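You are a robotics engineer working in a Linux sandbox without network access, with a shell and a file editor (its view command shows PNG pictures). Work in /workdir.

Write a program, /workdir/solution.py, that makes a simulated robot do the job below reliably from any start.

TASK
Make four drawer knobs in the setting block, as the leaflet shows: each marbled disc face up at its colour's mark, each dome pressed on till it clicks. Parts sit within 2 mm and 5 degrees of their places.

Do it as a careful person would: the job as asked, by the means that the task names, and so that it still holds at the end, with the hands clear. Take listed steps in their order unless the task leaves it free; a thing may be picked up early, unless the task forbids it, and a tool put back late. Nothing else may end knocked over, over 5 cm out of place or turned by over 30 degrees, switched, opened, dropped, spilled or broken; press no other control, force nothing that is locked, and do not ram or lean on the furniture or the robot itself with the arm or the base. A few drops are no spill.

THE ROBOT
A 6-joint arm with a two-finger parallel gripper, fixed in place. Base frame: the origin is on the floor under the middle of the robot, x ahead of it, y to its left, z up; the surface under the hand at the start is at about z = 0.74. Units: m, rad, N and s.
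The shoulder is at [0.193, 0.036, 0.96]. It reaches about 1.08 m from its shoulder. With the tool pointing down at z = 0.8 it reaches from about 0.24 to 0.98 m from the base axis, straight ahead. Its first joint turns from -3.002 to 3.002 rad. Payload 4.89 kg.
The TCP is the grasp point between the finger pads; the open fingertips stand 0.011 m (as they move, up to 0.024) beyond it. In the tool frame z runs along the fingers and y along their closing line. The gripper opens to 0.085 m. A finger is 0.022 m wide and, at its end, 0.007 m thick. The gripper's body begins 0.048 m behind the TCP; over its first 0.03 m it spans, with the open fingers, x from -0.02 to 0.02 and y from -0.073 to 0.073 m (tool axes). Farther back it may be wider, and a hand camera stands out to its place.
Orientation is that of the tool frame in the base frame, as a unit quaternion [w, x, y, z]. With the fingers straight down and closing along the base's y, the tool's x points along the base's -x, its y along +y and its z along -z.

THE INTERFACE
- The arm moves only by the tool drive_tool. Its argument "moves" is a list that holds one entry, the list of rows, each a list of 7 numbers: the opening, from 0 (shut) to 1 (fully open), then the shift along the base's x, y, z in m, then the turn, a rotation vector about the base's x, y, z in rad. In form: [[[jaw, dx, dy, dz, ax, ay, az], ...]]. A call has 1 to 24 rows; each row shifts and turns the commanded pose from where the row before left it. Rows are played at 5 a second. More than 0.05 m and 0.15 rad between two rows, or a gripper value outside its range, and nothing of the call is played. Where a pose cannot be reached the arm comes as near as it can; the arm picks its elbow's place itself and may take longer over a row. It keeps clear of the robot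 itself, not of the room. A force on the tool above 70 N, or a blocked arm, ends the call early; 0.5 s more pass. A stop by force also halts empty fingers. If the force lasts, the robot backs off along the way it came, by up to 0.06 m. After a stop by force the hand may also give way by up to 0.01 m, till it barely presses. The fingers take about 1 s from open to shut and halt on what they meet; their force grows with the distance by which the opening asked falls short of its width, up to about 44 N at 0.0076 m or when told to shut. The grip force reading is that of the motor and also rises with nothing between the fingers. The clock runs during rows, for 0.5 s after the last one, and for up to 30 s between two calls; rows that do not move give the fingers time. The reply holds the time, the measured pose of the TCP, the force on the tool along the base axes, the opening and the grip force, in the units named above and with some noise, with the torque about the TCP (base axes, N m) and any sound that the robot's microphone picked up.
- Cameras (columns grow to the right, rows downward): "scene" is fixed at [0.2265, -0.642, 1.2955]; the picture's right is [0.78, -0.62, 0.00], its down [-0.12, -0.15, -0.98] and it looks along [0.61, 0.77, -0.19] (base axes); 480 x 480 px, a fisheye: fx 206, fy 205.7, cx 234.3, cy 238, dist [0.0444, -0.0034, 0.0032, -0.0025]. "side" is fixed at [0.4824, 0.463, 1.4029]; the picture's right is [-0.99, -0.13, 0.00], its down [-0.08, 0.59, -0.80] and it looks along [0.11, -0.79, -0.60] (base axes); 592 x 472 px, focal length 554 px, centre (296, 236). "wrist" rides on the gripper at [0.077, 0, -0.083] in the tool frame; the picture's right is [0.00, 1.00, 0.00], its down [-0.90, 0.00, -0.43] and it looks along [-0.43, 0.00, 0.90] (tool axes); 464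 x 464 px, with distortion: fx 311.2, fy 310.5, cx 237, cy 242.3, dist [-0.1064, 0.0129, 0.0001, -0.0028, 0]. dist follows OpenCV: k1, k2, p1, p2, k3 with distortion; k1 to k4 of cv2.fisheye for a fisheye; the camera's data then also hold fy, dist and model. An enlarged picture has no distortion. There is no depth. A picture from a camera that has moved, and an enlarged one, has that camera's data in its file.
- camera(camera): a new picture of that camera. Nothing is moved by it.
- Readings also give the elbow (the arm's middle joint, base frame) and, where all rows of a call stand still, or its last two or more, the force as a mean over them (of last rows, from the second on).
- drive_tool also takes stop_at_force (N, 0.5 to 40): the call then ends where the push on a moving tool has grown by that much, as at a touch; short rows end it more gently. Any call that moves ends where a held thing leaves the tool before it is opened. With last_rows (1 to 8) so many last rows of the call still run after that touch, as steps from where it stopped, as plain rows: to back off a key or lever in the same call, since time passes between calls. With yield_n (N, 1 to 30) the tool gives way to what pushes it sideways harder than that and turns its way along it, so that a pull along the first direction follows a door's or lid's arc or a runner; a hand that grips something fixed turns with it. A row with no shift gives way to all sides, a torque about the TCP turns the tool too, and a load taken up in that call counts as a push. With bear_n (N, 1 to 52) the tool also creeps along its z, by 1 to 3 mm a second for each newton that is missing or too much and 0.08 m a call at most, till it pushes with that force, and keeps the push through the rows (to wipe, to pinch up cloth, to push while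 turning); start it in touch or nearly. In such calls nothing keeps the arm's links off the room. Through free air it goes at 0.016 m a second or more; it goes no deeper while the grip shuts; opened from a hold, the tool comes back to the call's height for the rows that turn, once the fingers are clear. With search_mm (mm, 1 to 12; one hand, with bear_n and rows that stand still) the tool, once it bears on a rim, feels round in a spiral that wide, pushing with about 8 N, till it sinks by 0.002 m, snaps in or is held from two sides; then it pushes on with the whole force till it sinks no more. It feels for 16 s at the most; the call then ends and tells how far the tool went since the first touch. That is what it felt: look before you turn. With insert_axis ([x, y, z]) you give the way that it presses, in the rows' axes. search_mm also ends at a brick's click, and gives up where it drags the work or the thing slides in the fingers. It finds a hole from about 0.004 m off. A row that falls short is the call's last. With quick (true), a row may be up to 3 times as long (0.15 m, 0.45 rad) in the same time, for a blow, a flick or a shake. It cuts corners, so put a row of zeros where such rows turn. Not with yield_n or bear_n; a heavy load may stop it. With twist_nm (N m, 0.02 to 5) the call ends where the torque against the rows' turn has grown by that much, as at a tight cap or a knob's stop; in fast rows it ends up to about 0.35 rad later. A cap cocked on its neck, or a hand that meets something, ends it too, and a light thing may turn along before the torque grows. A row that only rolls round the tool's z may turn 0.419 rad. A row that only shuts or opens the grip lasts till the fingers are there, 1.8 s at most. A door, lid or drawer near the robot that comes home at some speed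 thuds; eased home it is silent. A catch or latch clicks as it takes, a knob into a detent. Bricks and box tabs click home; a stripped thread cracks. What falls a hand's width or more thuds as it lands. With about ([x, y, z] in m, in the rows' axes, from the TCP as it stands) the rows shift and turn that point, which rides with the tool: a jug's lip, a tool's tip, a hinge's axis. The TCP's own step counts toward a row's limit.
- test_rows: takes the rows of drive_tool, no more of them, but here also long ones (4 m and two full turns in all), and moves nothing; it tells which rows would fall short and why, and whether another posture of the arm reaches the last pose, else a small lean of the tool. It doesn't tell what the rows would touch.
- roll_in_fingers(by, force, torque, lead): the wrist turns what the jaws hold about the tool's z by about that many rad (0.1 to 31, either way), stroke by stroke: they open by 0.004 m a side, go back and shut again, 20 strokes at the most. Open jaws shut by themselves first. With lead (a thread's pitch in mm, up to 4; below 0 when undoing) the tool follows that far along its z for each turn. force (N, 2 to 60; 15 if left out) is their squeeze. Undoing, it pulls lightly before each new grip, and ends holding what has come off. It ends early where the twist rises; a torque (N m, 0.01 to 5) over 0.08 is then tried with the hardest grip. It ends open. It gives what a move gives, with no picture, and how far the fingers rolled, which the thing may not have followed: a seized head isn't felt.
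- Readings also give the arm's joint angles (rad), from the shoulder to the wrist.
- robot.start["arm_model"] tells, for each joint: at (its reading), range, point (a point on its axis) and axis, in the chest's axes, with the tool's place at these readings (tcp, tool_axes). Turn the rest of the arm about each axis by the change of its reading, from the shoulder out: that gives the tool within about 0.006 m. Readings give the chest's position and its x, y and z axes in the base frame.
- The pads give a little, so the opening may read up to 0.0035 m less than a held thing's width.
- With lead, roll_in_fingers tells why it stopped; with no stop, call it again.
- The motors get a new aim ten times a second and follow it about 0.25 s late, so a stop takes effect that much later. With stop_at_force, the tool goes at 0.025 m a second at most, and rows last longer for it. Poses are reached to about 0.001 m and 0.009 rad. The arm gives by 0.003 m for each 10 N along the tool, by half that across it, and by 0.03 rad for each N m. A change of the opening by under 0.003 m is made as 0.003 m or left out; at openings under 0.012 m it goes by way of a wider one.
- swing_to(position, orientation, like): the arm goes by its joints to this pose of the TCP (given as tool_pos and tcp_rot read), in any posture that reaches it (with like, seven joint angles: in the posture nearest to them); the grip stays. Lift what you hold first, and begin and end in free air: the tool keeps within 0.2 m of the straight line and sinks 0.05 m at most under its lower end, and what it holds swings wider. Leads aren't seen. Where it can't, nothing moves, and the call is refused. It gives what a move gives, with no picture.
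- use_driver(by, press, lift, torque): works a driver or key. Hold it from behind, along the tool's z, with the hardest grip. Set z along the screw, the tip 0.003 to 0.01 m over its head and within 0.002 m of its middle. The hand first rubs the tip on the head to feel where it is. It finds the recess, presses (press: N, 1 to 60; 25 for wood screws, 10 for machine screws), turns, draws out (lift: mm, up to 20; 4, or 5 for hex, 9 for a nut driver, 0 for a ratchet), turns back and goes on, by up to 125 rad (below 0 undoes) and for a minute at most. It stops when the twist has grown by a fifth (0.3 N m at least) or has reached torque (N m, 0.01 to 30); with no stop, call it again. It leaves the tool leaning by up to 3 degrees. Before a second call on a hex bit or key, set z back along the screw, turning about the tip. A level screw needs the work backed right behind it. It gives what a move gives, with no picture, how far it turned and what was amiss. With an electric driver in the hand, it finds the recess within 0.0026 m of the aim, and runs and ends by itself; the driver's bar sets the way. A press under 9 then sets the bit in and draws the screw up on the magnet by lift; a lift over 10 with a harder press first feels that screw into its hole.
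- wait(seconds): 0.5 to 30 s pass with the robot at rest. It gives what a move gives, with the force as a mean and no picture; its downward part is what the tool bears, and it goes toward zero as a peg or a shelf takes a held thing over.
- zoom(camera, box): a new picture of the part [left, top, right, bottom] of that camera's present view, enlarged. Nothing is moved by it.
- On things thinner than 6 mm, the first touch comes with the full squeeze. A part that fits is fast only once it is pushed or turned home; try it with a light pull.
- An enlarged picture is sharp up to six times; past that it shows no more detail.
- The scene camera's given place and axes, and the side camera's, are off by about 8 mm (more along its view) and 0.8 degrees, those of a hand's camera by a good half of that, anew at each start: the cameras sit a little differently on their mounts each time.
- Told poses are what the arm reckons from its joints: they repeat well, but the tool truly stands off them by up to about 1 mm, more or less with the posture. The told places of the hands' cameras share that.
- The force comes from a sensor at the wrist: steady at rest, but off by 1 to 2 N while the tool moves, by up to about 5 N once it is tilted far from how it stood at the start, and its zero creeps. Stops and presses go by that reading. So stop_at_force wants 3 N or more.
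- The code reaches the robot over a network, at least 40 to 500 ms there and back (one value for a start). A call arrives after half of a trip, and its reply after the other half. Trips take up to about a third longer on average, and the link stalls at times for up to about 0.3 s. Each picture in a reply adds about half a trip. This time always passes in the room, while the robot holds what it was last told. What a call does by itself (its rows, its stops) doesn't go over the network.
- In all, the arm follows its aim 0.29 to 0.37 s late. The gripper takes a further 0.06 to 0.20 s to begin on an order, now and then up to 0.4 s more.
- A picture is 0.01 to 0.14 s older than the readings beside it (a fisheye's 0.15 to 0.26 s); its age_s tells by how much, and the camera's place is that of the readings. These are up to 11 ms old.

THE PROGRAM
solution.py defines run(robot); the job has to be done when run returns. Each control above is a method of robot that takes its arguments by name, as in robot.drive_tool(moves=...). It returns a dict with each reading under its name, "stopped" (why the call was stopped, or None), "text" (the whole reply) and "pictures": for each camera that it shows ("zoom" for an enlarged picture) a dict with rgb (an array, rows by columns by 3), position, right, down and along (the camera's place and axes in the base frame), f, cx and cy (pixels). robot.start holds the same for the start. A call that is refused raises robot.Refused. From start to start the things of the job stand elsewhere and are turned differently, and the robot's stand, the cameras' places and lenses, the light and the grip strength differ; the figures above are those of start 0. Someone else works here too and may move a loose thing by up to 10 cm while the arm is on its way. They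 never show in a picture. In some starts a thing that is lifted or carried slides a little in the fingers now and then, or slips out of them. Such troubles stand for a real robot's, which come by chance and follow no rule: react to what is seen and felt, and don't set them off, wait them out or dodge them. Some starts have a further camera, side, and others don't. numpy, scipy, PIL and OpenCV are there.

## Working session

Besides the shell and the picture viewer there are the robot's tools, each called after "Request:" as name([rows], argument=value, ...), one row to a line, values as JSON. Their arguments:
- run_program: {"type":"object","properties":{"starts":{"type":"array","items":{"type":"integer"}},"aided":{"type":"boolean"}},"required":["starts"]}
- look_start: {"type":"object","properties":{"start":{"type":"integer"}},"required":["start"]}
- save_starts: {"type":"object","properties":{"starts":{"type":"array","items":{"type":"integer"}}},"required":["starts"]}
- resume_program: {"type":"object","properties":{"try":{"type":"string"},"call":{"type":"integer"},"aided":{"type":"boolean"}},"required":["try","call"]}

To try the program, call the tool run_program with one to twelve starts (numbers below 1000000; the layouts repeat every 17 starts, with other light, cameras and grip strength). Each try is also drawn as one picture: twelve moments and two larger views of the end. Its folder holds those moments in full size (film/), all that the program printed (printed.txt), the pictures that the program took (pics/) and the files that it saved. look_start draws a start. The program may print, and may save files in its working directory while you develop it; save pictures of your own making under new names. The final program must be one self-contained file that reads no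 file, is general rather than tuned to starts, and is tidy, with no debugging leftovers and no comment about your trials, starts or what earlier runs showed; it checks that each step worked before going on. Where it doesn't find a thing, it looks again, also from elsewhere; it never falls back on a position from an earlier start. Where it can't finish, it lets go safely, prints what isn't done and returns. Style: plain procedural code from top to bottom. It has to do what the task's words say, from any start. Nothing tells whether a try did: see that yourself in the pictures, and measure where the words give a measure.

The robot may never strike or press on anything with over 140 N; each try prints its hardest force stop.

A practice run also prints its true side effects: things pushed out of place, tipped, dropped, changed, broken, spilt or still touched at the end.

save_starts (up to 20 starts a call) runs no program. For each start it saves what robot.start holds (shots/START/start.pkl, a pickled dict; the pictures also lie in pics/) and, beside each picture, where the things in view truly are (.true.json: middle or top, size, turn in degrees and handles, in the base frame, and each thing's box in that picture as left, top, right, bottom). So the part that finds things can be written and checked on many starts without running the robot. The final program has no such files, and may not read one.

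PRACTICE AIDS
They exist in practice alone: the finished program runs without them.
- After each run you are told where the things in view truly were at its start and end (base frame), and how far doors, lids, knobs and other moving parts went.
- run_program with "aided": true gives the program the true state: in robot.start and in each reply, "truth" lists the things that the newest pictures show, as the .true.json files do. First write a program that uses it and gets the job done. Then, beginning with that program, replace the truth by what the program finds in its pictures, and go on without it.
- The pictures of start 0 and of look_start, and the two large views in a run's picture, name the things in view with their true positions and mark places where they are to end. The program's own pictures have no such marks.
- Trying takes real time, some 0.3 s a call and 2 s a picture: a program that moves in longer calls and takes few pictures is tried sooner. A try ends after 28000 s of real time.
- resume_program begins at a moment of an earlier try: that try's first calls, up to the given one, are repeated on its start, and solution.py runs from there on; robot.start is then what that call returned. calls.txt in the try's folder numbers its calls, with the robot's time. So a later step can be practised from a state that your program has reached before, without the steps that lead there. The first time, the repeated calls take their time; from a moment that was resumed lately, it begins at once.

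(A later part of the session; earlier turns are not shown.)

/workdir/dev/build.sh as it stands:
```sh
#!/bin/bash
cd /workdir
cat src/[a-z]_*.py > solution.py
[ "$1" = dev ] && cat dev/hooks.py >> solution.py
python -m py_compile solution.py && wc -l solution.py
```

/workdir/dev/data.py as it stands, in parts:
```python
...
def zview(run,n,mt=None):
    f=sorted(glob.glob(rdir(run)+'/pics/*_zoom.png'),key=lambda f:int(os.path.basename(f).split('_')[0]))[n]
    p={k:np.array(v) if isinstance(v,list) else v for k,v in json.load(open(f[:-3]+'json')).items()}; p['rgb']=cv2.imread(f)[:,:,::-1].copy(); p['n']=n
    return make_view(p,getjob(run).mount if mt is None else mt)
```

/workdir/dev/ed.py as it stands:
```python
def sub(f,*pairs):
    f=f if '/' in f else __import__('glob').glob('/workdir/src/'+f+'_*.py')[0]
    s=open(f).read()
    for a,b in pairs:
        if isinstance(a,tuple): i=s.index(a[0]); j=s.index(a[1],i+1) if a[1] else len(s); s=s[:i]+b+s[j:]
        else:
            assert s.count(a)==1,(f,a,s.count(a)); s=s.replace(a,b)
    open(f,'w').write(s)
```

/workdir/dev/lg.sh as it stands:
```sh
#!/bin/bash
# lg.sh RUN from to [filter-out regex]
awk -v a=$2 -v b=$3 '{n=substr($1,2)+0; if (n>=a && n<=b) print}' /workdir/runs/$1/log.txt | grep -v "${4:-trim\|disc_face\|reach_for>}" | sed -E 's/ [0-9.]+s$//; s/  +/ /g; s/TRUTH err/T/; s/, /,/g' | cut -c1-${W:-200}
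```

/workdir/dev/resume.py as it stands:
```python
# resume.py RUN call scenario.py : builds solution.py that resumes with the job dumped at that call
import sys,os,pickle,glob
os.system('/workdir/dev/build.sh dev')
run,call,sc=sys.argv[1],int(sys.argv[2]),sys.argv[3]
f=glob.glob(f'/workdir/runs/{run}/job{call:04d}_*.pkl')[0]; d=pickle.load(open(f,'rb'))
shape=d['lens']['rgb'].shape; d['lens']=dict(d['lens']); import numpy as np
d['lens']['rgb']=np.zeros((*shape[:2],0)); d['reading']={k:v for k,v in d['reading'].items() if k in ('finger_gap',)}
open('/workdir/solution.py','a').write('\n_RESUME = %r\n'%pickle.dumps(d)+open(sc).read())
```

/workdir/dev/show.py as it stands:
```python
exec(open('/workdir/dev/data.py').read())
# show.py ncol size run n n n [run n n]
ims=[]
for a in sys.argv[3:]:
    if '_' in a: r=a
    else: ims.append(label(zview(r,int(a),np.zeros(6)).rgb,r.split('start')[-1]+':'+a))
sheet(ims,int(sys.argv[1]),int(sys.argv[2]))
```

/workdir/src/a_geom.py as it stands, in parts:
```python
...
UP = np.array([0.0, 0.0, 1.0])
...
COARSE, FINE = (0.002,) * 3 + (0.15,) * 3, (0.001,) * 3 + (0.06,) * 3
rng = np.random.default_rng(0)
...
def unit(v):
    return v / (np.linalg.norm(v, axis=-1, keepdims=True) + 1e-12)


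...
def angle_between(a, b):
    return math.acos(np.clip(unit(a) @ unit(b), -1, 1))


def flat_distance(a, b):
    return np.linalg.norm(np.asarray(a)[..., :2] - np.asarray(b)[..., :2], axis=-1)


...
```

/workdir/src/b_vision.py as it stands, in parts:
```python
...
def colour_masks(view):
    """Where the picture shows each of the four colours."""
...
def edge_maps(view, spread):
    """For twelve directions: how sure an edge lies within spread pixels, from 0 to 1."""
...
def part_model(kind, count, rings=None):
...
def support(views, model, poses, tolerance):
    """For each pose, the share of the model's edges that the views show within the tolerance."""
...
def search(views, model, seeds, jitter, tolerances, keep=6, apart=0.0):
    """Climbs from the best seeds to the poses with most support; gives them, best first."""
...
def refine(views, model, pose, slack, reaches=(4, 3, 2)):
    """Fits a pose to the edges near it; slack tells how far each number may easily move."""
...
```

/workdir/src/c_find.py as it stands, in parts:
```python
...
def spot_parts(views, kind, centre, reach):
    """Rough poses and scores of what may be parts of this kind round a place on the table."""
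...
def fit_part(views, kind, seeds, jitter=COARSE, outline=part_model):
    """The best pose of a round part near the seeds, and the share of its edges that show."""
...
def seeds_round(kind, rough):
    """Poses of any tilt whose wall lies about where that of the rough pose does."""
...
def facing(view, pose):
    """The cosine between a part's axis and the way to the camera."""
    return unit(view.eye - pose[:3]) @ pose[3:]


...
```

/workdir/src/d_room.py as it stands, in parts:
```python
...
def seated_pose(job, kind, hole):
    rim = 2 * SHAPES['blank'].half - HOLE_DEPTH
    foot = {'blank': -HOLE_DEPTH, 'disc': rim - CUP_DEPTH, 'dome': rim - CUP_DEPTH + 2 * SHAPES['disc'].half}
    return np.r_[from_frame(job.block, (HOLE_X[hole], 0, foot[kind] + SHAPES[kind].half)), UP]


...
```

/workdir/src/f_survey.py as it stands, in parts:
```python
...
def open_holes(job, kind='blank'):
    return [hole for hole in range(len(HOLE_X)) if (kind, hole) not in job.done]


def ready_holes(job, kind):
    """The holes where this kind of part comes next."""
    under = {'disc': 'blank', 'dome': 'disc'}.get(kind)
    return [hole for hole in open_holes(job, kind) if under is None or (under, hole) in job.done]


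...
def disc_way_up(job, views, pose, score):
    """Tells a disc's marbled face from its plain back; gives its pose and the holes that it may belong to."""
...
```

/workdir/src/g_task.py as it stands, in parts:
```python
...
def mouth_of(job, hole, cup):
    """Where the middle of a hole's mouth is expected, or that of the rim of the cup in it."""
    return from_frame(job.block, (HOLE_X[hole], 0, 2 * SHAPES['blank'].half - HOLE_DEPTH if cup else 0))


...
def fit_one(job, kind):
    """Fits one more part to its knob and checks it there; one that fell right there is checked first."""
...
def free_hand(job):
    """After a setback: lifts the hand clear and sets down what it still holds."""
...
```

```bash
cd /workdir && W=220 dev/lg.sh 013_start3 0 300
```

```text
c0 fit_one> disc
c0 look_over> disc[393.3,-489.6,739.1]
c7 spot_parts [0,1] disc 401,-590,776 t14 0.78 | 408,-649,779 t17 0.73 | 498,-529,762 t3 0.76 | 396,-532,771 t37 0.72 | 393,-468,772 t22 0.65 | 437,-676,753 t62 0.58 | 473,-514,752 t25 0.49
c7 look_over 498,-529,762 | 401,-590,776 | 408,-649,779 | 473,-514,752 | 396,-532,771
c13 fit_part [2,3] disc [498.6,-532.5,752.6] tilt 25.8 dir 101 0.50 T [-1.4,-1.5,-7.4] tilt 0 hover -9.8
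c13 face_of pink 0.75 marb 1.49
c13 inspect None
c19 fit_part [4,5] disc [401.4,-589.2,789.1] tilt 9.5 dir 120 0.71 T [21.4,-91.2,5.1] tilt 40 hover -5.7
c19 face_of gold 1.00 marb 0.83
c19 inspect ('[401.4,-589.2,789.1] tilt 9.5 dir 120',3)
c22 shows_bare_table True [477.0,-338.2,739.1]
c22 SETBACK in reach_for there is no room to take a disc
c23 fit_one> disc
c23 look_over> disc[401.4,-589.2,739.1]
c29 spot_parts [7,8] disc 385,-467,783 t11 0.86 | 394,-527,788 t13 0.77 | 498,-530,762 t2 0.77 | 409,-650,779 t17 0.77 | 402,-593,784 t26 0.72 | 380,-497,781 t33 0.67 | 436,-772,753 t55 0.59
c29 look_over 385,-467,783 | 394,-527,788 | 498,-530,762 | 380,-497,781 | 409,-650,779 | 402,-593,784
c35 fit_part [9,10] disc [385.0,-466.5,789.2] tilt 10.4 dir 125 0.64 T [5.0,31.5,5.2] tilt 40 hover -5.8
c35 face_of gold 1.00 marb 1.05
c35 inspect ('[385.0,-466.5,789.2] tilt 10.4 dir 125',3)
c35 SETBACK in reach_for there is no room to take a disc
c36 fit_one> disc
c36 look_over> disc[385.0,-466.5,739.1]
c42 spot_parts [11,12] disc 408,-648,779 t8 0.80 | 401,-589,778 t16 0.76 | 499,-530,755 t30 0.78 | 385,-465,780 t27 0.65 | 392,-526,778 t27 0.60 | 474,-516,748 t24 0.53 | 482,-597,757 t49 0.45
c42 look_over 499,-530,755 | 408,-648,779 | 401,-589,778
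c48 fit_part [13,14] disc [501.9,-532.0,752.2] tilt 58.7 dir 24 0.48 T [1.9,-1.0,-7.8] tilt 0 hover -20.0
c48 face_of pink 0.78 marb 1.61
c48 inspect None
c54 fit_part [15,16] disc [408.9,-651.3,788.7] tilt 9.6 dir 124 0.72 T [-91.1,-120.3,28.7] tilt 0 hover -6.1
c54 face_of gold 1.00 marb 0.78
c54 inspect ('[408.9,-651.3,788.7] tilt 9.6 dir 124',3)
c54 SETBACK in reach_for there is no room to take a disc
c55 fit_one> disc
c55 look_over> disc[408.9,-651.3,739.1]
c61 spot_parts [17,18] disc 394,-528,783 t13 0.87 | 379,-497,785 t40 0.81 | 500,-531,756 t25 0.76 | 403,-591,784 t25 0.74 | 410,-653,785 t14 0.72 | 393,-797,755 t20 0.48 | 357,-526,757 t42 0.48
c61 look_over 379,-497,785 | 394,-528,783 | 500,-531,756 | 410,-653,785 | 403,-591,784
c67 fit_part [19,20] disc [378.3,-497.5,783.3] tilt 40.3 dir -106 0.85 T [-1.7,0.5,-0.7] tilt 40 hover -14.5
c67 face_of teal 0.85 marb 1.92
c67 inspect ('[378.3,-497.5,783.3] tilt 40.3 dir -106',0)
c69 reach_for [373.4,-504.8,804.8] turn -27 lean [14. 38.] grip [-8.0,0.0,21.8] tilt 180.0 dir 0 seatable True
c70 fit_part [21] disc [378.3,-497.0,783.3] tilt 40.3 dir -106 0.92 T [-1.7,1.0,-0.7] tilt 40 hover -13.5
c72 drv [369.6,-504.7,822.1] [2.5,0.5,-2.2] gap 0.0413 
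c73 drv [373.3,-504.2,805.4] [1.8,0.1,-2.5] gap 0.0413 
c74 set_gap gap 0.0329 z 805.6 F [ 1.9 0.1 -2.5]
c75 pick_up gap 0.0329
c82 fit_part [22] disc [-8.2,-0.5,22.2] tilt 180.0 dir 0 0.95
c82 fit_part [22] disc [-7.8,-0.6,21.8] tilt 179.7 dir 180 0.95
c82 look_at_grip False turn -15 lean [0. 0.] T [-0.9,1.0,-0.9] tilt 1 est tilt 0.2
c83 fit_part [23] blank [385.1,-466.3,773.4] tilt 0.0 dir 0 0.78 T [-0.9,0.7,-1.6] tilt 0 hover -33.5
c85 drv [382.7,-458.5,817.3] [1.1,0.1,1.1] gap 0.0329 
c86 drv [382.9,-458.6,814.0] [0.4,0.0,1.0] gap 0.0329 stopped in row 6: touch 
c86 lower_into True got 0.3 of 0.6 off [0.1,-0.1]
c92 fit_part [24] blank [385.2,-466.2,773.4] tilt 0.0 dir 0 0.97 T [-0.8,0.8,-1.6] tilt 0 hover -33.5
c95 drv [384.9,-465.9,814.8] [0.2,0.1,0.0] gap 0.0 
c96 drv [384.8,-466.2,808.9] [0.4,0.0,0.5] gap 0.0 stopped in row 7: touch 
c96 touch -0.4
c97 face_of teal 0.80 marb 1.89
c97 fit_one DONE ('disc',0) t=566.7
c97 fit_one> disc
c97 look_over> disc[584.5,-570.4,739.1]
c104 fit_level [25,26] [584.9,-571.2,739.1] yaw 178.3 0.94
c104 fit_level [25,26] [584.5,-570.5,739.1] yaw 178.3 0.95
c104 spot_parts [25,26] disc 499,-530,760 t12 0.74 | 673,-535,756 t33 0.72 | 614,-534,761 t5 0.71 | 410,-655,769 t14 0.64 | 485,-594,763 t34 0.46 | 683,-604,760 t29 0.46 | 556,-530,759 t39 0.45
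c104 look_over 614,-534,761 | 673,-535,756 | 499,-530,760
c110 fit_part [27,28] disc [614.1,-533.9,758.8] tilt 1.0 dir -174 0.81 T [-0.9,0.1,-1.2] tilt 0 hover -0.5
c110 face_of gold 0.70 marb 1.36
c110 inspect ('[614.1,-533.9,759.1] tilt 0.0 dir 0',3)
c112 reach_for [614.1,-533.9,781.0] turn -6 lean [-0. 0.] grip [0.0,0.0,21.8] tilt 180.0 dir 0 seatable True
c113 fit_part [29] disc [613.8,-533.3,759.1] tilt 0.0 dir 0 0.91 T [-1.2,0.7,-0.9] tilt 0 hover 0.0
c115 drv [614.1,-533.5,799.1] [0.2,-0.2,0.4] gap 0.0413 
c116 drv [614.0,-533.6,781.1] [0.5,-0.3,0.6] gap 0.0413 
c120 set_gap gap 0.0333 z 781.6 F [ 0.3 -0. 0.5]
c121 pick_up gap 0.0333
c124 fit_part [30] disc [-0.2,-0.3,22.4] tilt 180.0 dir 0 0.92
c124 fit_part [30] disc [0.1,-0.3,22.1] tilt 179.1 dir 180 0.93
c124 look_at_grip False turn -8 lean [-0. -0.] T [-1.5,0.4,-0.9] tilt 1 est tilt 0.3
c125 fit_part [31] blank [409.0,-650.9,773.4] tilt 0.0 dir 0 0.94 T [-1.0,1.1,-1.6] tilt 0 hover -33.5
c127 drv [408.8,-650.3,816.8] [0.0,0.1,0.6] gap 0.0333 
c129 drv [409.4,-651.0,814.1] [0.1,-0.1,0.3] gap 0.0333 stopped in row 6: touch 
c129 lower_into True got 0.4 of 0.8 off [0.2,-0.3]
c138 fit_part [32] blank [409.4,-650.9,773.4] tilt 0.0 dir 0 0.98 T [-0.6,1.1,-1.6] tilt 0 hover -33.5
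c141 drv [409.2,-650.5,814.8] [0.4,-0.2,0.2] gap 0.0 
c142 drv [409.7,-651.0,808.9] [0.2,-0.7,0.9] gap 0.0 stopped in row 8: touch 
c142 touch -0.4
c143 face_of gold 0.69 marb 1.82
c143 fit_one DONE ('disc',3) t=634.2
c143 fit_one> disc
c143 look_over> disc[584.5,-570.5,739.1]
c150 fit_level [33,34] [584.9,-571.1,739.1] yaw 178.2 0.94
c150 fit_level [33,34] [584.5,-570.4,739.1] yaw 178.3 0.95
c150 spot_parts [33,34] disc 499,-530,762 t7 0.78 | 671,-534,758 t29 0.70 | 416,-648,778 t12 0.58 | 615,-534,752 t32 0.50 | 400,-681,732 t23 0.46 | 485,-596,759 t30 0.47 | 684,-604,758 t31 0.45
c150 look_over 671,-534,758 | 499,-530,762
c156 fit_part [35,36] disc [671.8,-535.2,758.9] tilt 0.4 dir -112 0.75 T [-1.2,0.8,-1.1] tilt 0 hover -0.2
c156 face_of purple 0.82 marb 1.20
c156 inspect ('[671.8,-535.2,759.1] tilt 0.0 dir 0',1)
c158 reach_for [671.8,-535.2,781.0] turn 1 lean [-0. 0.] grip [0.0,0.0,21.8] tilt 180.0 dir 0 seatable True
c159 fit_part [37] disc [671.7,-535.3,759.1] tilt 0.0 dir 0 0.93 T [-1.3,0.7,-0.9] tilt 0 hover 0.0
c161 drv [671.9,-535.1,798.8] [0.5,-0.1,0.6] gap 0.0413 
c162 drv [671.7,-535.2,780.5] [0.7,0.3,0.2] gap 0.0413 
c163 set_gap gap 0.0333 z 780.6 F [0.7 0.7 0.5]
c164 pick_up gap 0.0333
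c167 fit_part [38] disc [0.1,-0.6,21.4] tilt 180.0 dir 0 0.95
c167 fit_part [38] disc [2.2,-0.4,20.1] tilt 158.8 dir 180 0.68
c167 look_at_grip False turn -12 lean [ 0. -0.] T [-1.2,1.4,-1.0] tilt 1 est tilt 0.5
c168 fit_part [39] blank [393.0,-527.7,773.4] tilt 0.0 dir 0 0.92 T [-1.0,1.3,-1.6] tilt 0 hover -33.5
c170 drv [393.3,-527.7,816.2] [0.8,-0.1,0.7] gap 0.0333 
c174 drv [393.3,-527.5,814.1] [0.2,0.2,0.8] gap 0.0333 stopped in row 5: touch 
c174 lower_into True got -0.6 of -0.2 off [-0.3,0.2]
c183 fit_part [40] blank [393.3,-527.6,773.4] tilt 0.0 dir 0 0.97 T [-0.7,1.4,-1.6] tilt 0 hover -33.5
c186 drv [393.2,-528.1,814.1] [0.3,-0.2,0.2] gap 0.0 
c187 drv [393.2,-528.1,808.9] [0.4,-0.2,0.8] gap 0.0 stopped in row 8: touch 
c187 touch -0.4
c188 face_of purple 0.87 marb 1.74
c188 fit_one DONE ('disc',1) t=699.5
c188 fit_one> disc
c188 look_over> disc[584.5,-570.4,739.1]
c195 fit_level [41,42] [584.9,-571.2,739.1] yaw 178.2 0.95
c195 fit_level [41,42] [584.5,-570.5,739.1] yaw 178.3 0.95
c195 spot_parts [41,42] disc 499,-530,761 t4 0.81 | 414,-660,757 t28 0.62 | 614,-533,757 t32 0.49 | 672,-537,754 t24 0.48 | 683,-605,759 t32 0.45 | 621,-603,760 t38 0.44 | 485,-599,761 t17 0.41
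c195 look_over 499,-530,761 | 614,-533,757
c201 fit_part [43,44] disc [502.0,-531.8,752.6] tilt 57.4 dir 22 0.50 T [2.0,-0.8,-7.4] tilt 0 hover -19.4
c201 face_of pink 0.79 marb 1.59
c201 inspect None
c207 fit_part [45,46] disc [613.1,-538.2,750.0] tilt 24.0 dir -26 0.24 T [113.1,-7.2,-10.0] tilt 0 hover -12.2
c207 face_of gold 0.01 marb 0.14
c207 inspect None
c207 look_over> disc[393.3,-489.6,739.1]
c213 spot_parts [47,48] disc 385,-467,787 t15 0.90 | 400,-589,778 t14 0.80 | 497,-529,762 t2 0.76 | 407,-647,785 t22 0.70 | 393,-526,768 t10 0.67 | 414,-543,750 t36 0.57 | 417,-672,756 t34 0.50
c213 look_over 472,-516,750 | 497,-529,762
c219 fit_part [49,50] disc [480.3,-514.1,740.4] tilt 16.3 dir -84 0.34 T [-19.7,16.9,-19.6] tilt 0 hover -31.0
c219 face_of gold 0.00 marb 0.18
c219 inspect None
c225 fit_part [51,52] disc [498.0,-530.2,759.2] tilt 0.5 dir -27 0.86 T [-2.0,0.8,-0.8] tilt 0 hover -0.0
c225 face_of pink 0.80 marb 1.58
c225 inspect ('[498.0,-530.2,759.2] tilt 0.0 dir 0',2)
c227 reach_for [498.0,-530.2,781.0] turn -70 lean [0. 0.] grip [0.0,0.0,21.8] tilt 180.0 dir 0 seatable True
c228 fit_part [53] disc [498.3,-529.8,759.2] tilt 0.0 dir 0 0.94 T [-1.7,1.2,-0.8] tilt 0 hover 0.0
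c230 drv [498.0,-530.1,798.7] [0.3,-0.1,0.3] gap 0.0413 
c231 drv [497.6,-529.5,781.0] [0.3,-0.1,0.4] gap 0.0413 
c235 set_gap gap 0.0329 z 781.0 F [0.7 0.1 0.6]
c236 pick_up gap 0.0329
c239 fit_part [54] disc [1.1,-0.4,21.8] tilt 180.0 dir 0 0.92
c239 fit_part [54] disc [1.2,-0.4,21.8] tilt 179.1 dir 180 0.93
c239 look_at_grip False turn -10 lean [ 0. -0.] T [-1.5,1.4,-0.6] tilt 0 est tilt 0.4
c240 fit_part [55] blank [401.0,-589.2,773.4] tilt 0.0 dir 0 0.93 T [-1.0,0.8,-1.6] tilt 0 hover -33.5
c242 drv [402.0,-589.9,817.1] [0.0,0.3,0.3] gap 0.0329 
c246 drv [401.8,-589.9,814.0] [-0.4,-0.3,0.7] gap 0.0329 stopped in row 6: touch 
c246 lower_into True got -0.1 of 0.3 off [0.1,0.3]
c252 fit_part [56] blank [401.2,-589.2,773.4] tilt 0.0 dir 0 0.97 T [-0.8,0.8,-1.6] tilt 0 hover -33.5
c255 drv [400.8,-588.9,814.6] [0.5,0.0,0.8] gap 0.0 
c256 drv [400.9,-588.7,808.8] [0.9,0.5,1.2] gap 0.0 stopped in row 8: touch 
c256 touch -0.5
c257 face_of pink 0.81 marb 1.74
c257 fit_one DONE ('disc',2) t=799.4
```

```bash
cd /workdir && cat > /tmp/t.py <<'E'
exec(open('dev/data.py').read())
def fit2(views, kind, seeds, jitter, keep, tol=(0.0015,0.0007)):
    model = part_model(kind, 72)
    poses = search(views, part_model(kind, 32), seeds, jitter, tol, keep=keep)[:3]
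    poses = np.array([refine(views, model, pose, jitter) for pose in poses])
    poses[:, 3:] = unit(poses[:, 3:])
    scores = support(views, model, poses, 0.0003)
    return poses[scores.argmax()], scores.max()
cases=[('013_start3',[2,3],(498,-529,762)),('013_start3',[13,14],(499,-530,755)),('013_start3',[43,44],(499,-530,761)),('013_start3',[19,20],(379,-497,785)),('013_start3',[35,36],(671,-534,758)),('013_start3',[27,28],(614,-534,761)),('012_start5',[11,12],(465,-173,743))]
for run,ns,r in cases:
    V=[zview(run,n) for n in ns]; rough=np.r_[np.array(r)/1000,UP]
    S=seeds_round('disc',rough); out=[]
    for name,f in dict(k6=lambda:fit2(V,'disc',S,FINE,6),k24=lambda:fit2(V,'disc',S,FINE,24),t1=lambda:fit2(V,'disc',S,FINE,24,(0.001,0.0005)),up=lambda:fit2(V,'disc',S[S[:,5]==1],FINE,6)).items():
        t=time.time(); p,s=f(); out.append('%s t%.0f %.2f (%.1fs)'%(name,np.degrees(angle_between(p[3:],UP)),s,time.time()-t))
    print(run,ns,out)
E
python /tmp/t.py; python dev/show.py 4 330 013_start3 2 3 4 5 19 20 43 44
```

```text
013_start3 [2, 3] ['k6 t0 0.85 (1.3s)', 'k24 t1 0.83 (1.2s)', 't1 t0 0.85 (1.2s)', 'up t0 0.85 (0.4s)']
013_start3 [13, 14] ['k6 t23 0.51 (1.3s)', 'k24 t0 0.83 (1.1s)', 't1 t0 0.83 (1.1s)', 'up t0 0.83 (0.5s)']
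013_start3 [43, 44] ['k6 t27 0.50 (1.2s)', 'k24 t1 0.85 (1.2s)', 't1 t1 0.85 (1.1s)', 'up t1 0.85 (0.5s)']
013_start3 [19, 20] ['k6 t61 0.67 (1.2s)', 'k24 t59 0.49 (1.2s)', 't1 t60 0.67 (1.2s)', 'up t12 0.30 (0.5s)']
013_start3 [35, 36] ['k6 t0 0.76 (1.3s)', 'k24 t0 0.76 (1.2s)', 't1 t0 0.75 (1.3s)', 'up t0 0.75 (0.5s)']
013_start3 [27, 28] ['k6 t1 0.81 (1.2s)', 'k24 t1 0.81 (1.1s)', 't1 t1 0.81 (1.2s)', 'up t1 0.81 (0.4s)']
012_start5 [11, 12] ['k6 t2 0.94 (1.2s)', 'k24 t2 0.95 (1.3s)', 't1 t2 0.95 (1.3s)', 'up t2 0.94 (0.4s)']
```

View /workdir/my/m.png

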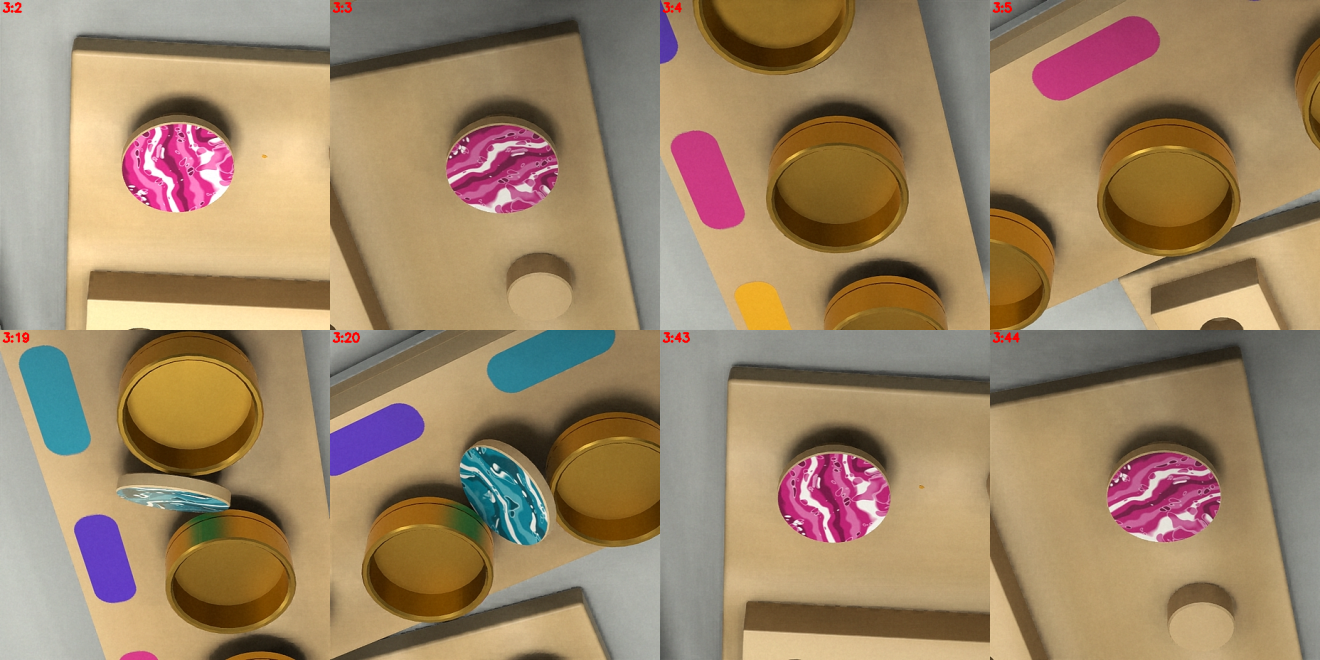

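```bash
cd /workdir && python - <<'E'
import sys; sys.path.insert(0,'/workdir/dev')
from ed import sub
sub('b',('''# ---------------------------------------------------------------- outlines
''','''def without_marbling(view, place):
    """A view of a place without the edges that lie within a patch of one colour."""
    def disk(radius):
        size = 2 * max(round(radius * view.f / np.linalg.norm(place - view.eye)), 1) + 1
        return cv2.getStructuringElement(cv2.MORPH_ELLIPSE, (size, size))

    edge_maps(view, 1)
    within = sum(cv2.erode(cv2.dilate(mask.astype(np.uint8), disk(0.003)), disk(0.0045))
                 for mask in colour_masks(view).values())
    return SimpleNamespace(**{**vars(view), 'cache': {'edges': view.cache['edges'] * (within == 0)}})


# ---------------------------------------------------------------- outlines
'''))
E
sed -i 's/V=\[zview(run,n) for n in ns\]; rough=np.r_\[np.array(r)\/1000,UP\]/rough=np.r_[np.array(r)\/1000,UP]; V=[without_marbling(zview(run,n),rough[:3]) for n in ns]/' /tmp/t.py
cat >> /tmp/t.py <<'E'
for run,ns,c in [('013_start3',[0,1],(393,-490,739)),('013_start3',[7,8],(401,-589,739)),('013_start3',[11,12],(385,-466,739)),('013_start3',[25,26],(584,-570,739)),('012_start5',[0,1],(562,-344,740)),('012_start5',[9,10],(470,-185,740))]:
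    c=np.array(c)/1000
    for V in ([zview(run,n) for n in ns],[without_marbling(zview(run,n),c) for n in ns]):
        print(run,ns,' | '.join('%.0f,%.0f,%.0f t%.0f %.2f' % (*p[:3] * 1000, np.degrees(angle_between(p[3:], UP)), s) for p, s in spot_parts(V,'disc',c,0.19)[:8]))
E
python /tmp/t.py
```

```text
013_start3 [2, 3] ['k6 t1 0.86 (0.9s)', 'k24 t0 0.86 (0.9s)', 't1 t0 0.86 (1.0s)', 'up t0 0.85 (0.3s)']
013_start3 [13, 14] ['k6 t0 0.83 (0.9s)', 'k24 t0 0.83 (0.9s)', 't1 t0 0.82 (0.9s)', 'up t0 0.83 (0.4s)']
013_start3 [43, 44] ['k6 t1 0.84 (0.9s)', 'k24 t1 0.85 (0.9s)', 't1 t1 0.85 (0.9s)', 'up t1 0.85 (0.4s)']
013_start3 [19, 20] ['k6 t40 0.85 (0.8s)', 'k24 t40 0.85 (0.8s)', 't1 t40 0.85 (0.9s)', 'up t23 0.37 (0.4s)']
013_start3 [35, 36] ['k6 t0 0.75 (1.0s)', 'k24 t0 0.75 (1.0s)', 't1 t0 0.75 (1.0s)', 'up t0 0.75 (0.4s)']
013_start3 [27, 28] ['k6 t9 0.51 (0.9s)', 'k24 t0 0.77 (1.0s)', 't1 t0 0.77 (1.0s)', 'up t0 0.77 (0.4s)']
012_start5 [11, 12] ['k6 t2 0.95 (0.8s)', 'k24 t2 0.95 (0.9s)', 't1 t2 0.95 (1.0s)', 'up t2 0.95 (0.4s)']
013_start3 [0, 1] 401,-590,777 t22 0.74 | 409,-650,778 t16 0.75 | 386,-468,786 t18 0.75 | 498,-529,758 t35 0.74 | 400,-531,775 t17 0.59 | 379,-496,775 t13 0.53 | 435,-676,753 t49 0.54 | 471,-515,753 t26 0.52
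013_start3 [0, 1] 498,-530,761 t2 0.74 | 401,-586,769 t19 0.60 | 407,-646,770 t20 0.58 | 384,-459,769 t23 0.59 | 474,-516,749 t24 0.53 | 488,-601,750 t35 0.49 | 550,-525,762 t15 0.43 | 371,-674,754 t14 0.43
013_start3 [7, 8] 385,-467,784 t13 0.89 | 394,-528,783 t8 0.81 | 498,-530,762 t1 0.77 | 402,-592,786 t21 0.73 | 409,-650,778 t20 0.75 | 383,-496,773 t32 0.60 | 347,-468,765 t44 0.51 | 485,-597,755 t26 0.49
013_start3 [7, 8] 498,-530,761 t4 0.73 | 440,-775,746 t45 0.61 | 382,-497,776 t19 0.56 | 398,-589,765 t16 0.55 | 379,-466,763 t31 0.52 | 396,-531,748 t14 0.51 | 387,-777,754 t43 0.50 | 475,-518,741 t33 0.48
013_start3 [11, 12] 408,-648,780 t11 0.80 | 400,-588,779 t10 0.79 | 499,-530,755 t24 0.75 | 392,-526,779 t27 0.67 | 391,-467,778 t43 0.64 | 472,-514,752 t21 0.52 | 492,-619,741 t7 0.43
013_start3 [11, 12] 497,-529,761 t1 0.76 | 492,-588,750 t62 0.75 | 398,-583,772 t19 0.59 | 385,-458,771 t24 0.58 | 414,-651,752 t48 0.56 | 473,-515,749 t23 0.53 | 473,-617,747 t37 0.52
013_start3 [25, 26] 672,-535,762 t5 0.79 | 499,-531,761 t3 0.77 | 614,-533,762 t4 0.74 | 411,-654,771 t12 0.63 | 484,-596,758 t5 0.49 | 684,-608,759 t16 0.48 | 555,-533,752 t39 0.43 | 560,-604,758 t16 0.35
013_start3 [25, 26] 499,-530,761 t3 0.77 | 672,-534,756 t26 0.71 | 614,-534,759 t3 0.65 | 416,-644,779 t15 0.52 | 484,-596,758 t8 0.46 | 556,-530,758 t39 0.43 | 683,-608,761 t19 0.44 | 559,-602,758 t36 0.39
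012_start5 [0, 1] 576,-309,790 t16 0.89 | 700,-351,744 t3 0.88 | 526,-344,787 t27 0.81 | 474,-379,789 t20 0.74 | 634,-273,781 t7 0.68 | 450,-346,769 t55 0.55 | 735,-532,754 t22 0.51 | 606,-243,772 t6 0.49
012_start5 [0, 1] 701,-351,743 t2 0.89 | 576,-309,786 t8 0.80 | 628,-275,787 t11 0.79 | 741,-439,753 t40 0.68 | 722,-524,764 t46 0.69 | 476,-377,765 t17 0.60 | 530,-343,773 t22 0.59 | 605,-244,773 t9 0.45
012_start5 [9, 10] 464,-173,745 t4 0.87 | 607,-241,770 t34 0.77 | 579,-311,787 t4 0.81 | 623,-271,772 t20 0.77 | 523,-341,769 t21 0.72 | 553,-279,775 t17 0.61 | 645,-162,744 t14 0.51
012_start5 [9, 10] 464,-173,745 t4 0.87 | 611,-222,747 t58 0.75 | 551,-275,775 t27 0.62 | 581,-315,782 t8 0.57 | 629,-242,747 t39 0.58 | 638,-278,781 t4 0.54 | 645,-158,743 t5 0.48 | 503,-314,769 t24 0.52
```

```bash
cd /workdir && grep -c without_marbling src/*.py; python - <<'E'
import sys; sys.path.insert(0,'/workdir/dev')
from ed import sub
sub('c',("seeds, jitter, (0.0015, 0.0007))[:3]","seeds, jitter, (0.0015, 0.0007), keep=20)[:3]"))
sub('f',(('def disc_way_up','''    if sum(facing(view'''),'''def disc_way_up(job, views, first, rough):
    """Tells a disc's marbled face from its plain back; gives its fit and the holes that it may belong to."""
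    plain = [without_marbling(view, rough[:3]) for view in views]
    pose, score = max(first, fit_part(plain, 'disc', seeds_round('disc', rough), FINE), key=lambda fit: fit[1])
'''),
('''    if marbling > 0.5 and shares[colour] > 0.3:
        return pose, [job.colours.index(colour)]
    return pose * (1, 1, 1, -1, -1, -1), open''','''    if marbling > 0.5 and 0.3 < shares[colour] < 0.97:
        return pose, score, [job.colours.index(colour)]
    return pose * (1, 1, 1, -1, -1, -1), score, open'''),
("open_holes(job, 'disc') if score > 0.72 else []","open_holes(job, 'disc') if score > 0.72 and marbling < 0.7 else []"),
("pose, holes = disc_way_up(job, views, pose, score)","pose, score, holes = disc_way_up(job, views, (pose, score), rough)"),
("    doubt += 0.15 * any(flat_distance(pose, seated_pose(job, *entry)) < 0.012 for entry in job.done)\n",
 "    if any(flat_distance(pose, seated_pose(job, *entry)) < 0.011 for entry in job.done):\n        doubt += 1.0 if kind == 'disc' else 0.15\n"))
sub('g',('''    job.setbacks += 4
''','''    job.setbacks += 4
    job.begun = int(rng.choice(ready_holes(job, kind)))
    job.last_seen = mouth_of(job, job.begun, False)
'''),
('def find_part(job, kind):\n','def find_part(job, kind):\n    """Finds a loose part.  If there is none, it may have fallen into its place, which is looked at next."""\n'))
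E
W=200 dev/lg.sh 010_start3 40 90; ls runs/010_start3/job0*; ls runs/013_start3/job*
```

```text
src/a_geom.py:0
src/b_vision.py:1
src/c_find.py:0
src/d_room.py:0
src/e_arm.py:0
src/f_survey.py:0
src/g_task.py:0
c45 fit_part [13,14] blank [551.9,-608.2,764.4] tilt 1.1 dir -148 0.86 T [-1.1,-0.2,-1.6] tilt 0 hover -12.6
c45 inspect ('[551.9,-608.2,764.4] tilt 0.0 dir 0',0)
c47 reach_for [551.9,-608.2,795.1] turn -9 lean [0. 0.] grip [0.0,0.0,30.6] tilt 180.0 dir 0 seatable True
c48 fit_part [15] blank [551.8,-607.6,764.4] tilt 0.0 dir 0 0.97 T [-1.2,0.4,-1.6] tilt 0 hover -12.5
c50 drv [552.2,-607.7,812.9] [0.0,-0.5,-0.2] gap 0.0473 
c51 drv [552.1,-607.5,794.9] [-0.3,-0.4,-0.3] gap 0.0473 
c56 pick_up gap 0.0385
c59 fit_level [16] [384.8,-465.9,771.1] yaw -82.8 0.94
c60 fit_part [17] blank [0.3,-0.2,30.5] tilt 180.0 dir 0 0.96
c60 fit_part [17] blank [-1.9,-0.2,32.7] tilt 178.3 dir 180 0.95
c60 look_at_grip None turn -14 lean [0. 0.] T [-1.8,1.2,-0.2] tilt 0 est tilt 0.3
c62 drv [385.4,-466.3,821.3] [0.2,0.1,-0.2] gap 0.0385 
c63 drv [385.3,-465.9,817.2] [0.5,0.0,-1.0] gap 0.0385 stopped in row 7: touch 
c63 lower_into got 1.2 of 14.5 off [0.1,0.2]
c67 fit_level [18] [384.6,-466.1,771.1] yaw -82.8 0.93
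c68 fit_part [19] blank [0.3,-0.6,30.5] tilt 180.0 dir 0 0.96
c68 fit_part [19] blank [-1.8,-0.6,32.5] tilt 178.4 dir 180 0.95
c68 look_at_grip None turn -15 lean [-0. -0.] T [-2.0,1.0,-1.1] tilt 0 est tilt 0.1
c70 drv [385.1,-466.6,821.5] [0.2,-0.2,-0.4] gap 0.0385 
c74 drv [385.7,-466.5,817.0] [0.3,-0.4,-0.4] gap 0.0385 stopped in row 7: touch 
c74 lower_into got 1.4 of 14.5 off [0.4,-0.3]
c78 fit_level [20] [384.7,-465.8,771.1] yaw -82.8 0.93
c79 fit_part [21] blank [0.3,-0.6,30.5] tilt 180.0 dir 0 0.96
c79 fit_part [21] blank [-1.7,-0.6,32.5] tilt 178.4 dir 180 0.95
c79 look_at_grip None turn -14 lean [-0. -0.] T [-1.9,1.3,-0.8] tilt 0 est tilt 0.3
c81 drv [385.0,-465.5,821.3] [0.2,0.2,-0.3] gap 0.0385 
c85 drv [385.3,-465.3,817.0] [0.4,-0.7,-0.6] gap 0.0385 stopped in row 6: touch 
c85 lower_into got 1.4 of 14.5 off [-0.1,0.6]
c86 SETBACK in seat the blank does not go in
c87 put_down> 
c90 is_bare True [476.9,-318.2,739.1]
runs/010_start3/job0015_cal.pkl
runs/010_start3/job0033_fit.pkl
runs/010_start3/job0045_reach.pkl
runs/010_start3/job0087_put.pkl
runs/010_start3/job0097_fit.pkl
runs/010_start3/job0125_fit.pkl
runs/010_start3/job0138_reach.pkl
runs/010_start3/job0161_fit.pkl
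runs/010_start3/job0174_reach.pkl
runs/010_start3/job0200_fit.pkl
runs/010_start3/job0213_reach.pkl
runs/010_start3/job0239_fit.pkl
runs/010_start3/job0252_reach.pkl
runs/010_start3/job0275_fit.pkl
runs/010_start3/job0288_reach.pkl
runs/010_start3/job0299_fit.pkl
runs/010_start3/job0312_reach.pkl
runs/010_start3/job0344_fit.pkl
runs/010_start3/job0357_reach.pkl
runs/010_start3/job0386_fit.pkl
runs/010_start3/job0399_reach.pkl
runs/010_start3/job0428_fit.pkl
runs/010_start3/job0519_reach.pkl
runs/010_start3/job0523_fit.pkl
runs/010_start3/job0619_reach.pkl
runs/010_start3/job0620_fit.pkl
runs/010_start3/job0632_reach.pkl
runs/010_start3/job0633_fit.pkl
runs/010_start3/job0645_reach.pkl
runs/010_start3/job0646_fit.pkl
runs/010_start3/job0658_reach.pkl
runs/010_start3/job0670_fit.pkl
runs/010_start3/job0683_reach.pkl
runs/010_start3/job0684_fit.pkl
runs/010_start3/job0696_reach.pkl
runs/010_start3/job0697_fit.pkl
runs/010_start3/job0721_reach.pkl
runs/010_start3/job0722_fit.pkl
runs/010_start3/job0746_reach.pkl
runs/010_start3/job0747_fit.pkl
runs/010_start3/job0759_reach.pkl
runs/010_start3/job0760_fit.pkl
runs/010_start3/job0772_reach.pkl
runs/010_start3/job0773_fit.pkl
runs/010_start3/job0888_fit.pkl
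runs/010_start3/job0989_fit.pkl
runs/013_start3/job0000_fit.pkl
runs/013_start3/job0019_reach.pkl
runs/013_start3/job0023_fit.pkl
runs/013_start3/job0035_reach.pkl
runs/013_start3/job0036_fit.pkl
runs/013_start3/job0054_reach.pkl
runs/013_start3/job0055_fit.pkl
runs/013_start3/job0067_reach.pkl
runs/013_start3/job0097_fit.pkl
runs/013_start3/job0110_reach.pkl
runs/013_start3/job0143_fit.pkl
runs/013_start3/job0156_reach.pkl
runs/013_start3/job0188_fit.pkl
runs/013_start3/job0225_reach.pkl
```

```bash
cd /workdir && cat > /tmp/sc2.py <<'E'
_CAP = 420
def _scenario(job):
    global find_mouth
    real = find_mouth
    off = [0]
    def fm(job, hole, cup):
        m, v = real(job, hole, cup)
        return (m + off[0] if m is not None and job.held else m), v
    find_mouth = fm
    job.begun = None
    for kind, o in (('blank', (2, 1)), ('blank', (-1, -3)), ('disc', (2.5, 2)), ('disc', (-7, 0)), ('dome', (1.8, 0)), ('dome', (0, 3))):
        off[0] = np.r_[o, 0] / 1000
        try: fit_one(job, kind)
        except Setback as e: print(e); free_hand(job)
E
python dev/resume.py 010_start3 33 /tmp/sc2.py
```

```text
1718 solution.py
```

Request:
resume_program(try="010_start3", call=33, aided=true)

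```text
start 3: the program ran to its end; ended at 516 s after 307 calls; force stops 0; side effects: none; picture: runs/014_start3/film.png
truly, at the start (base frame, m): knob setting block middle [0.39, -0.56, 0.756], turned -83.0 degrees; brass knob blank middle [0.678, -0.612, 0.766], turned 178.0 degrees; teal marbled disc middle [0.558, -0.532, 0.76], turned 178.0 degrees; brass knob blank middle [0.616, -0.61, 0.766], turned 178.0 degrees; purple marbled disc middle [0.673, -0.536, 0.76], turned -132.0 degrees; brass knob blank middle [0.553, -0.608, 0.766], turned 178.0 degrees; pink marbled disc middle [0.5, -0.531, 0.76], turned -82.0 degrees; brass knob blank middle [0.491, -0.607, 0.766], turned 178.0 degrees; gold marbled disc middle [0.615, -0.534, 0.76], turned -32.0 degrees; clear dome middle [0.088, -0.537, 0.766], turned 177.0 degrees; clear dome middle [-0.019, -0.525, 0.763], turned 172.0 degrees; clear dome middle [0.136, -0.636, 0.757], turned 171.0 degrees; clear dome middle [0.011, -0.624, 0.763], turned 94.0 degrees; blanks board middle [0.585, -0.571, 0.75], turned 178.0 degrees
truly, at the end (base frame, m): knob setting block middle [0.39, -0.56, 0.756], turned -83.0 degrees; brass knob blank middle [0.678, -0.612, 0.766], turned 178.0 degrees; teal marbled disc middle [0.386, -0.467, 0.784], turned 171.0 degrees; brass knob blank middle [0.386, -0.467, 0.775], turned 159.0 degrees; purple marbled disc middle [0.394, -0.527, 0.784], turned -146.0 degrees; brass knob blank middle [0.394, -0.528, 0.775], turned 170.0 degrees; pink marbled disc middle [0.5, -0.531, 0.76], turned -82.0 degrees; brass knob blank middle [0.491, -0.607, 0.766], turned 178.0 degrees; gold marbled disc middle [0.615, -0.534, 0.76], turned -32.0 degrees;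 clear dome middle [0.394, -0.528, 0.795], turned -145.0 degrees; clear dome middle [-0.019, -0.525, 0.763], turned 172.0 degrees; clear dome middle [0.136, -0.636, 0.757], turned 171.0 degrees; clear dome middle [0.011, -0.624, 0.763], turned 94.0 degrees; blanks board middle [0.585, -0.571, 0.75], turned 178.0 degrees; knob leaflet middle [0.28, -0.831, 0.873], turned -176.0 degrees; dome board middle [0.027, -0.573, 0.749], turned 177.0 degrees
the dome slid in the fingers
```

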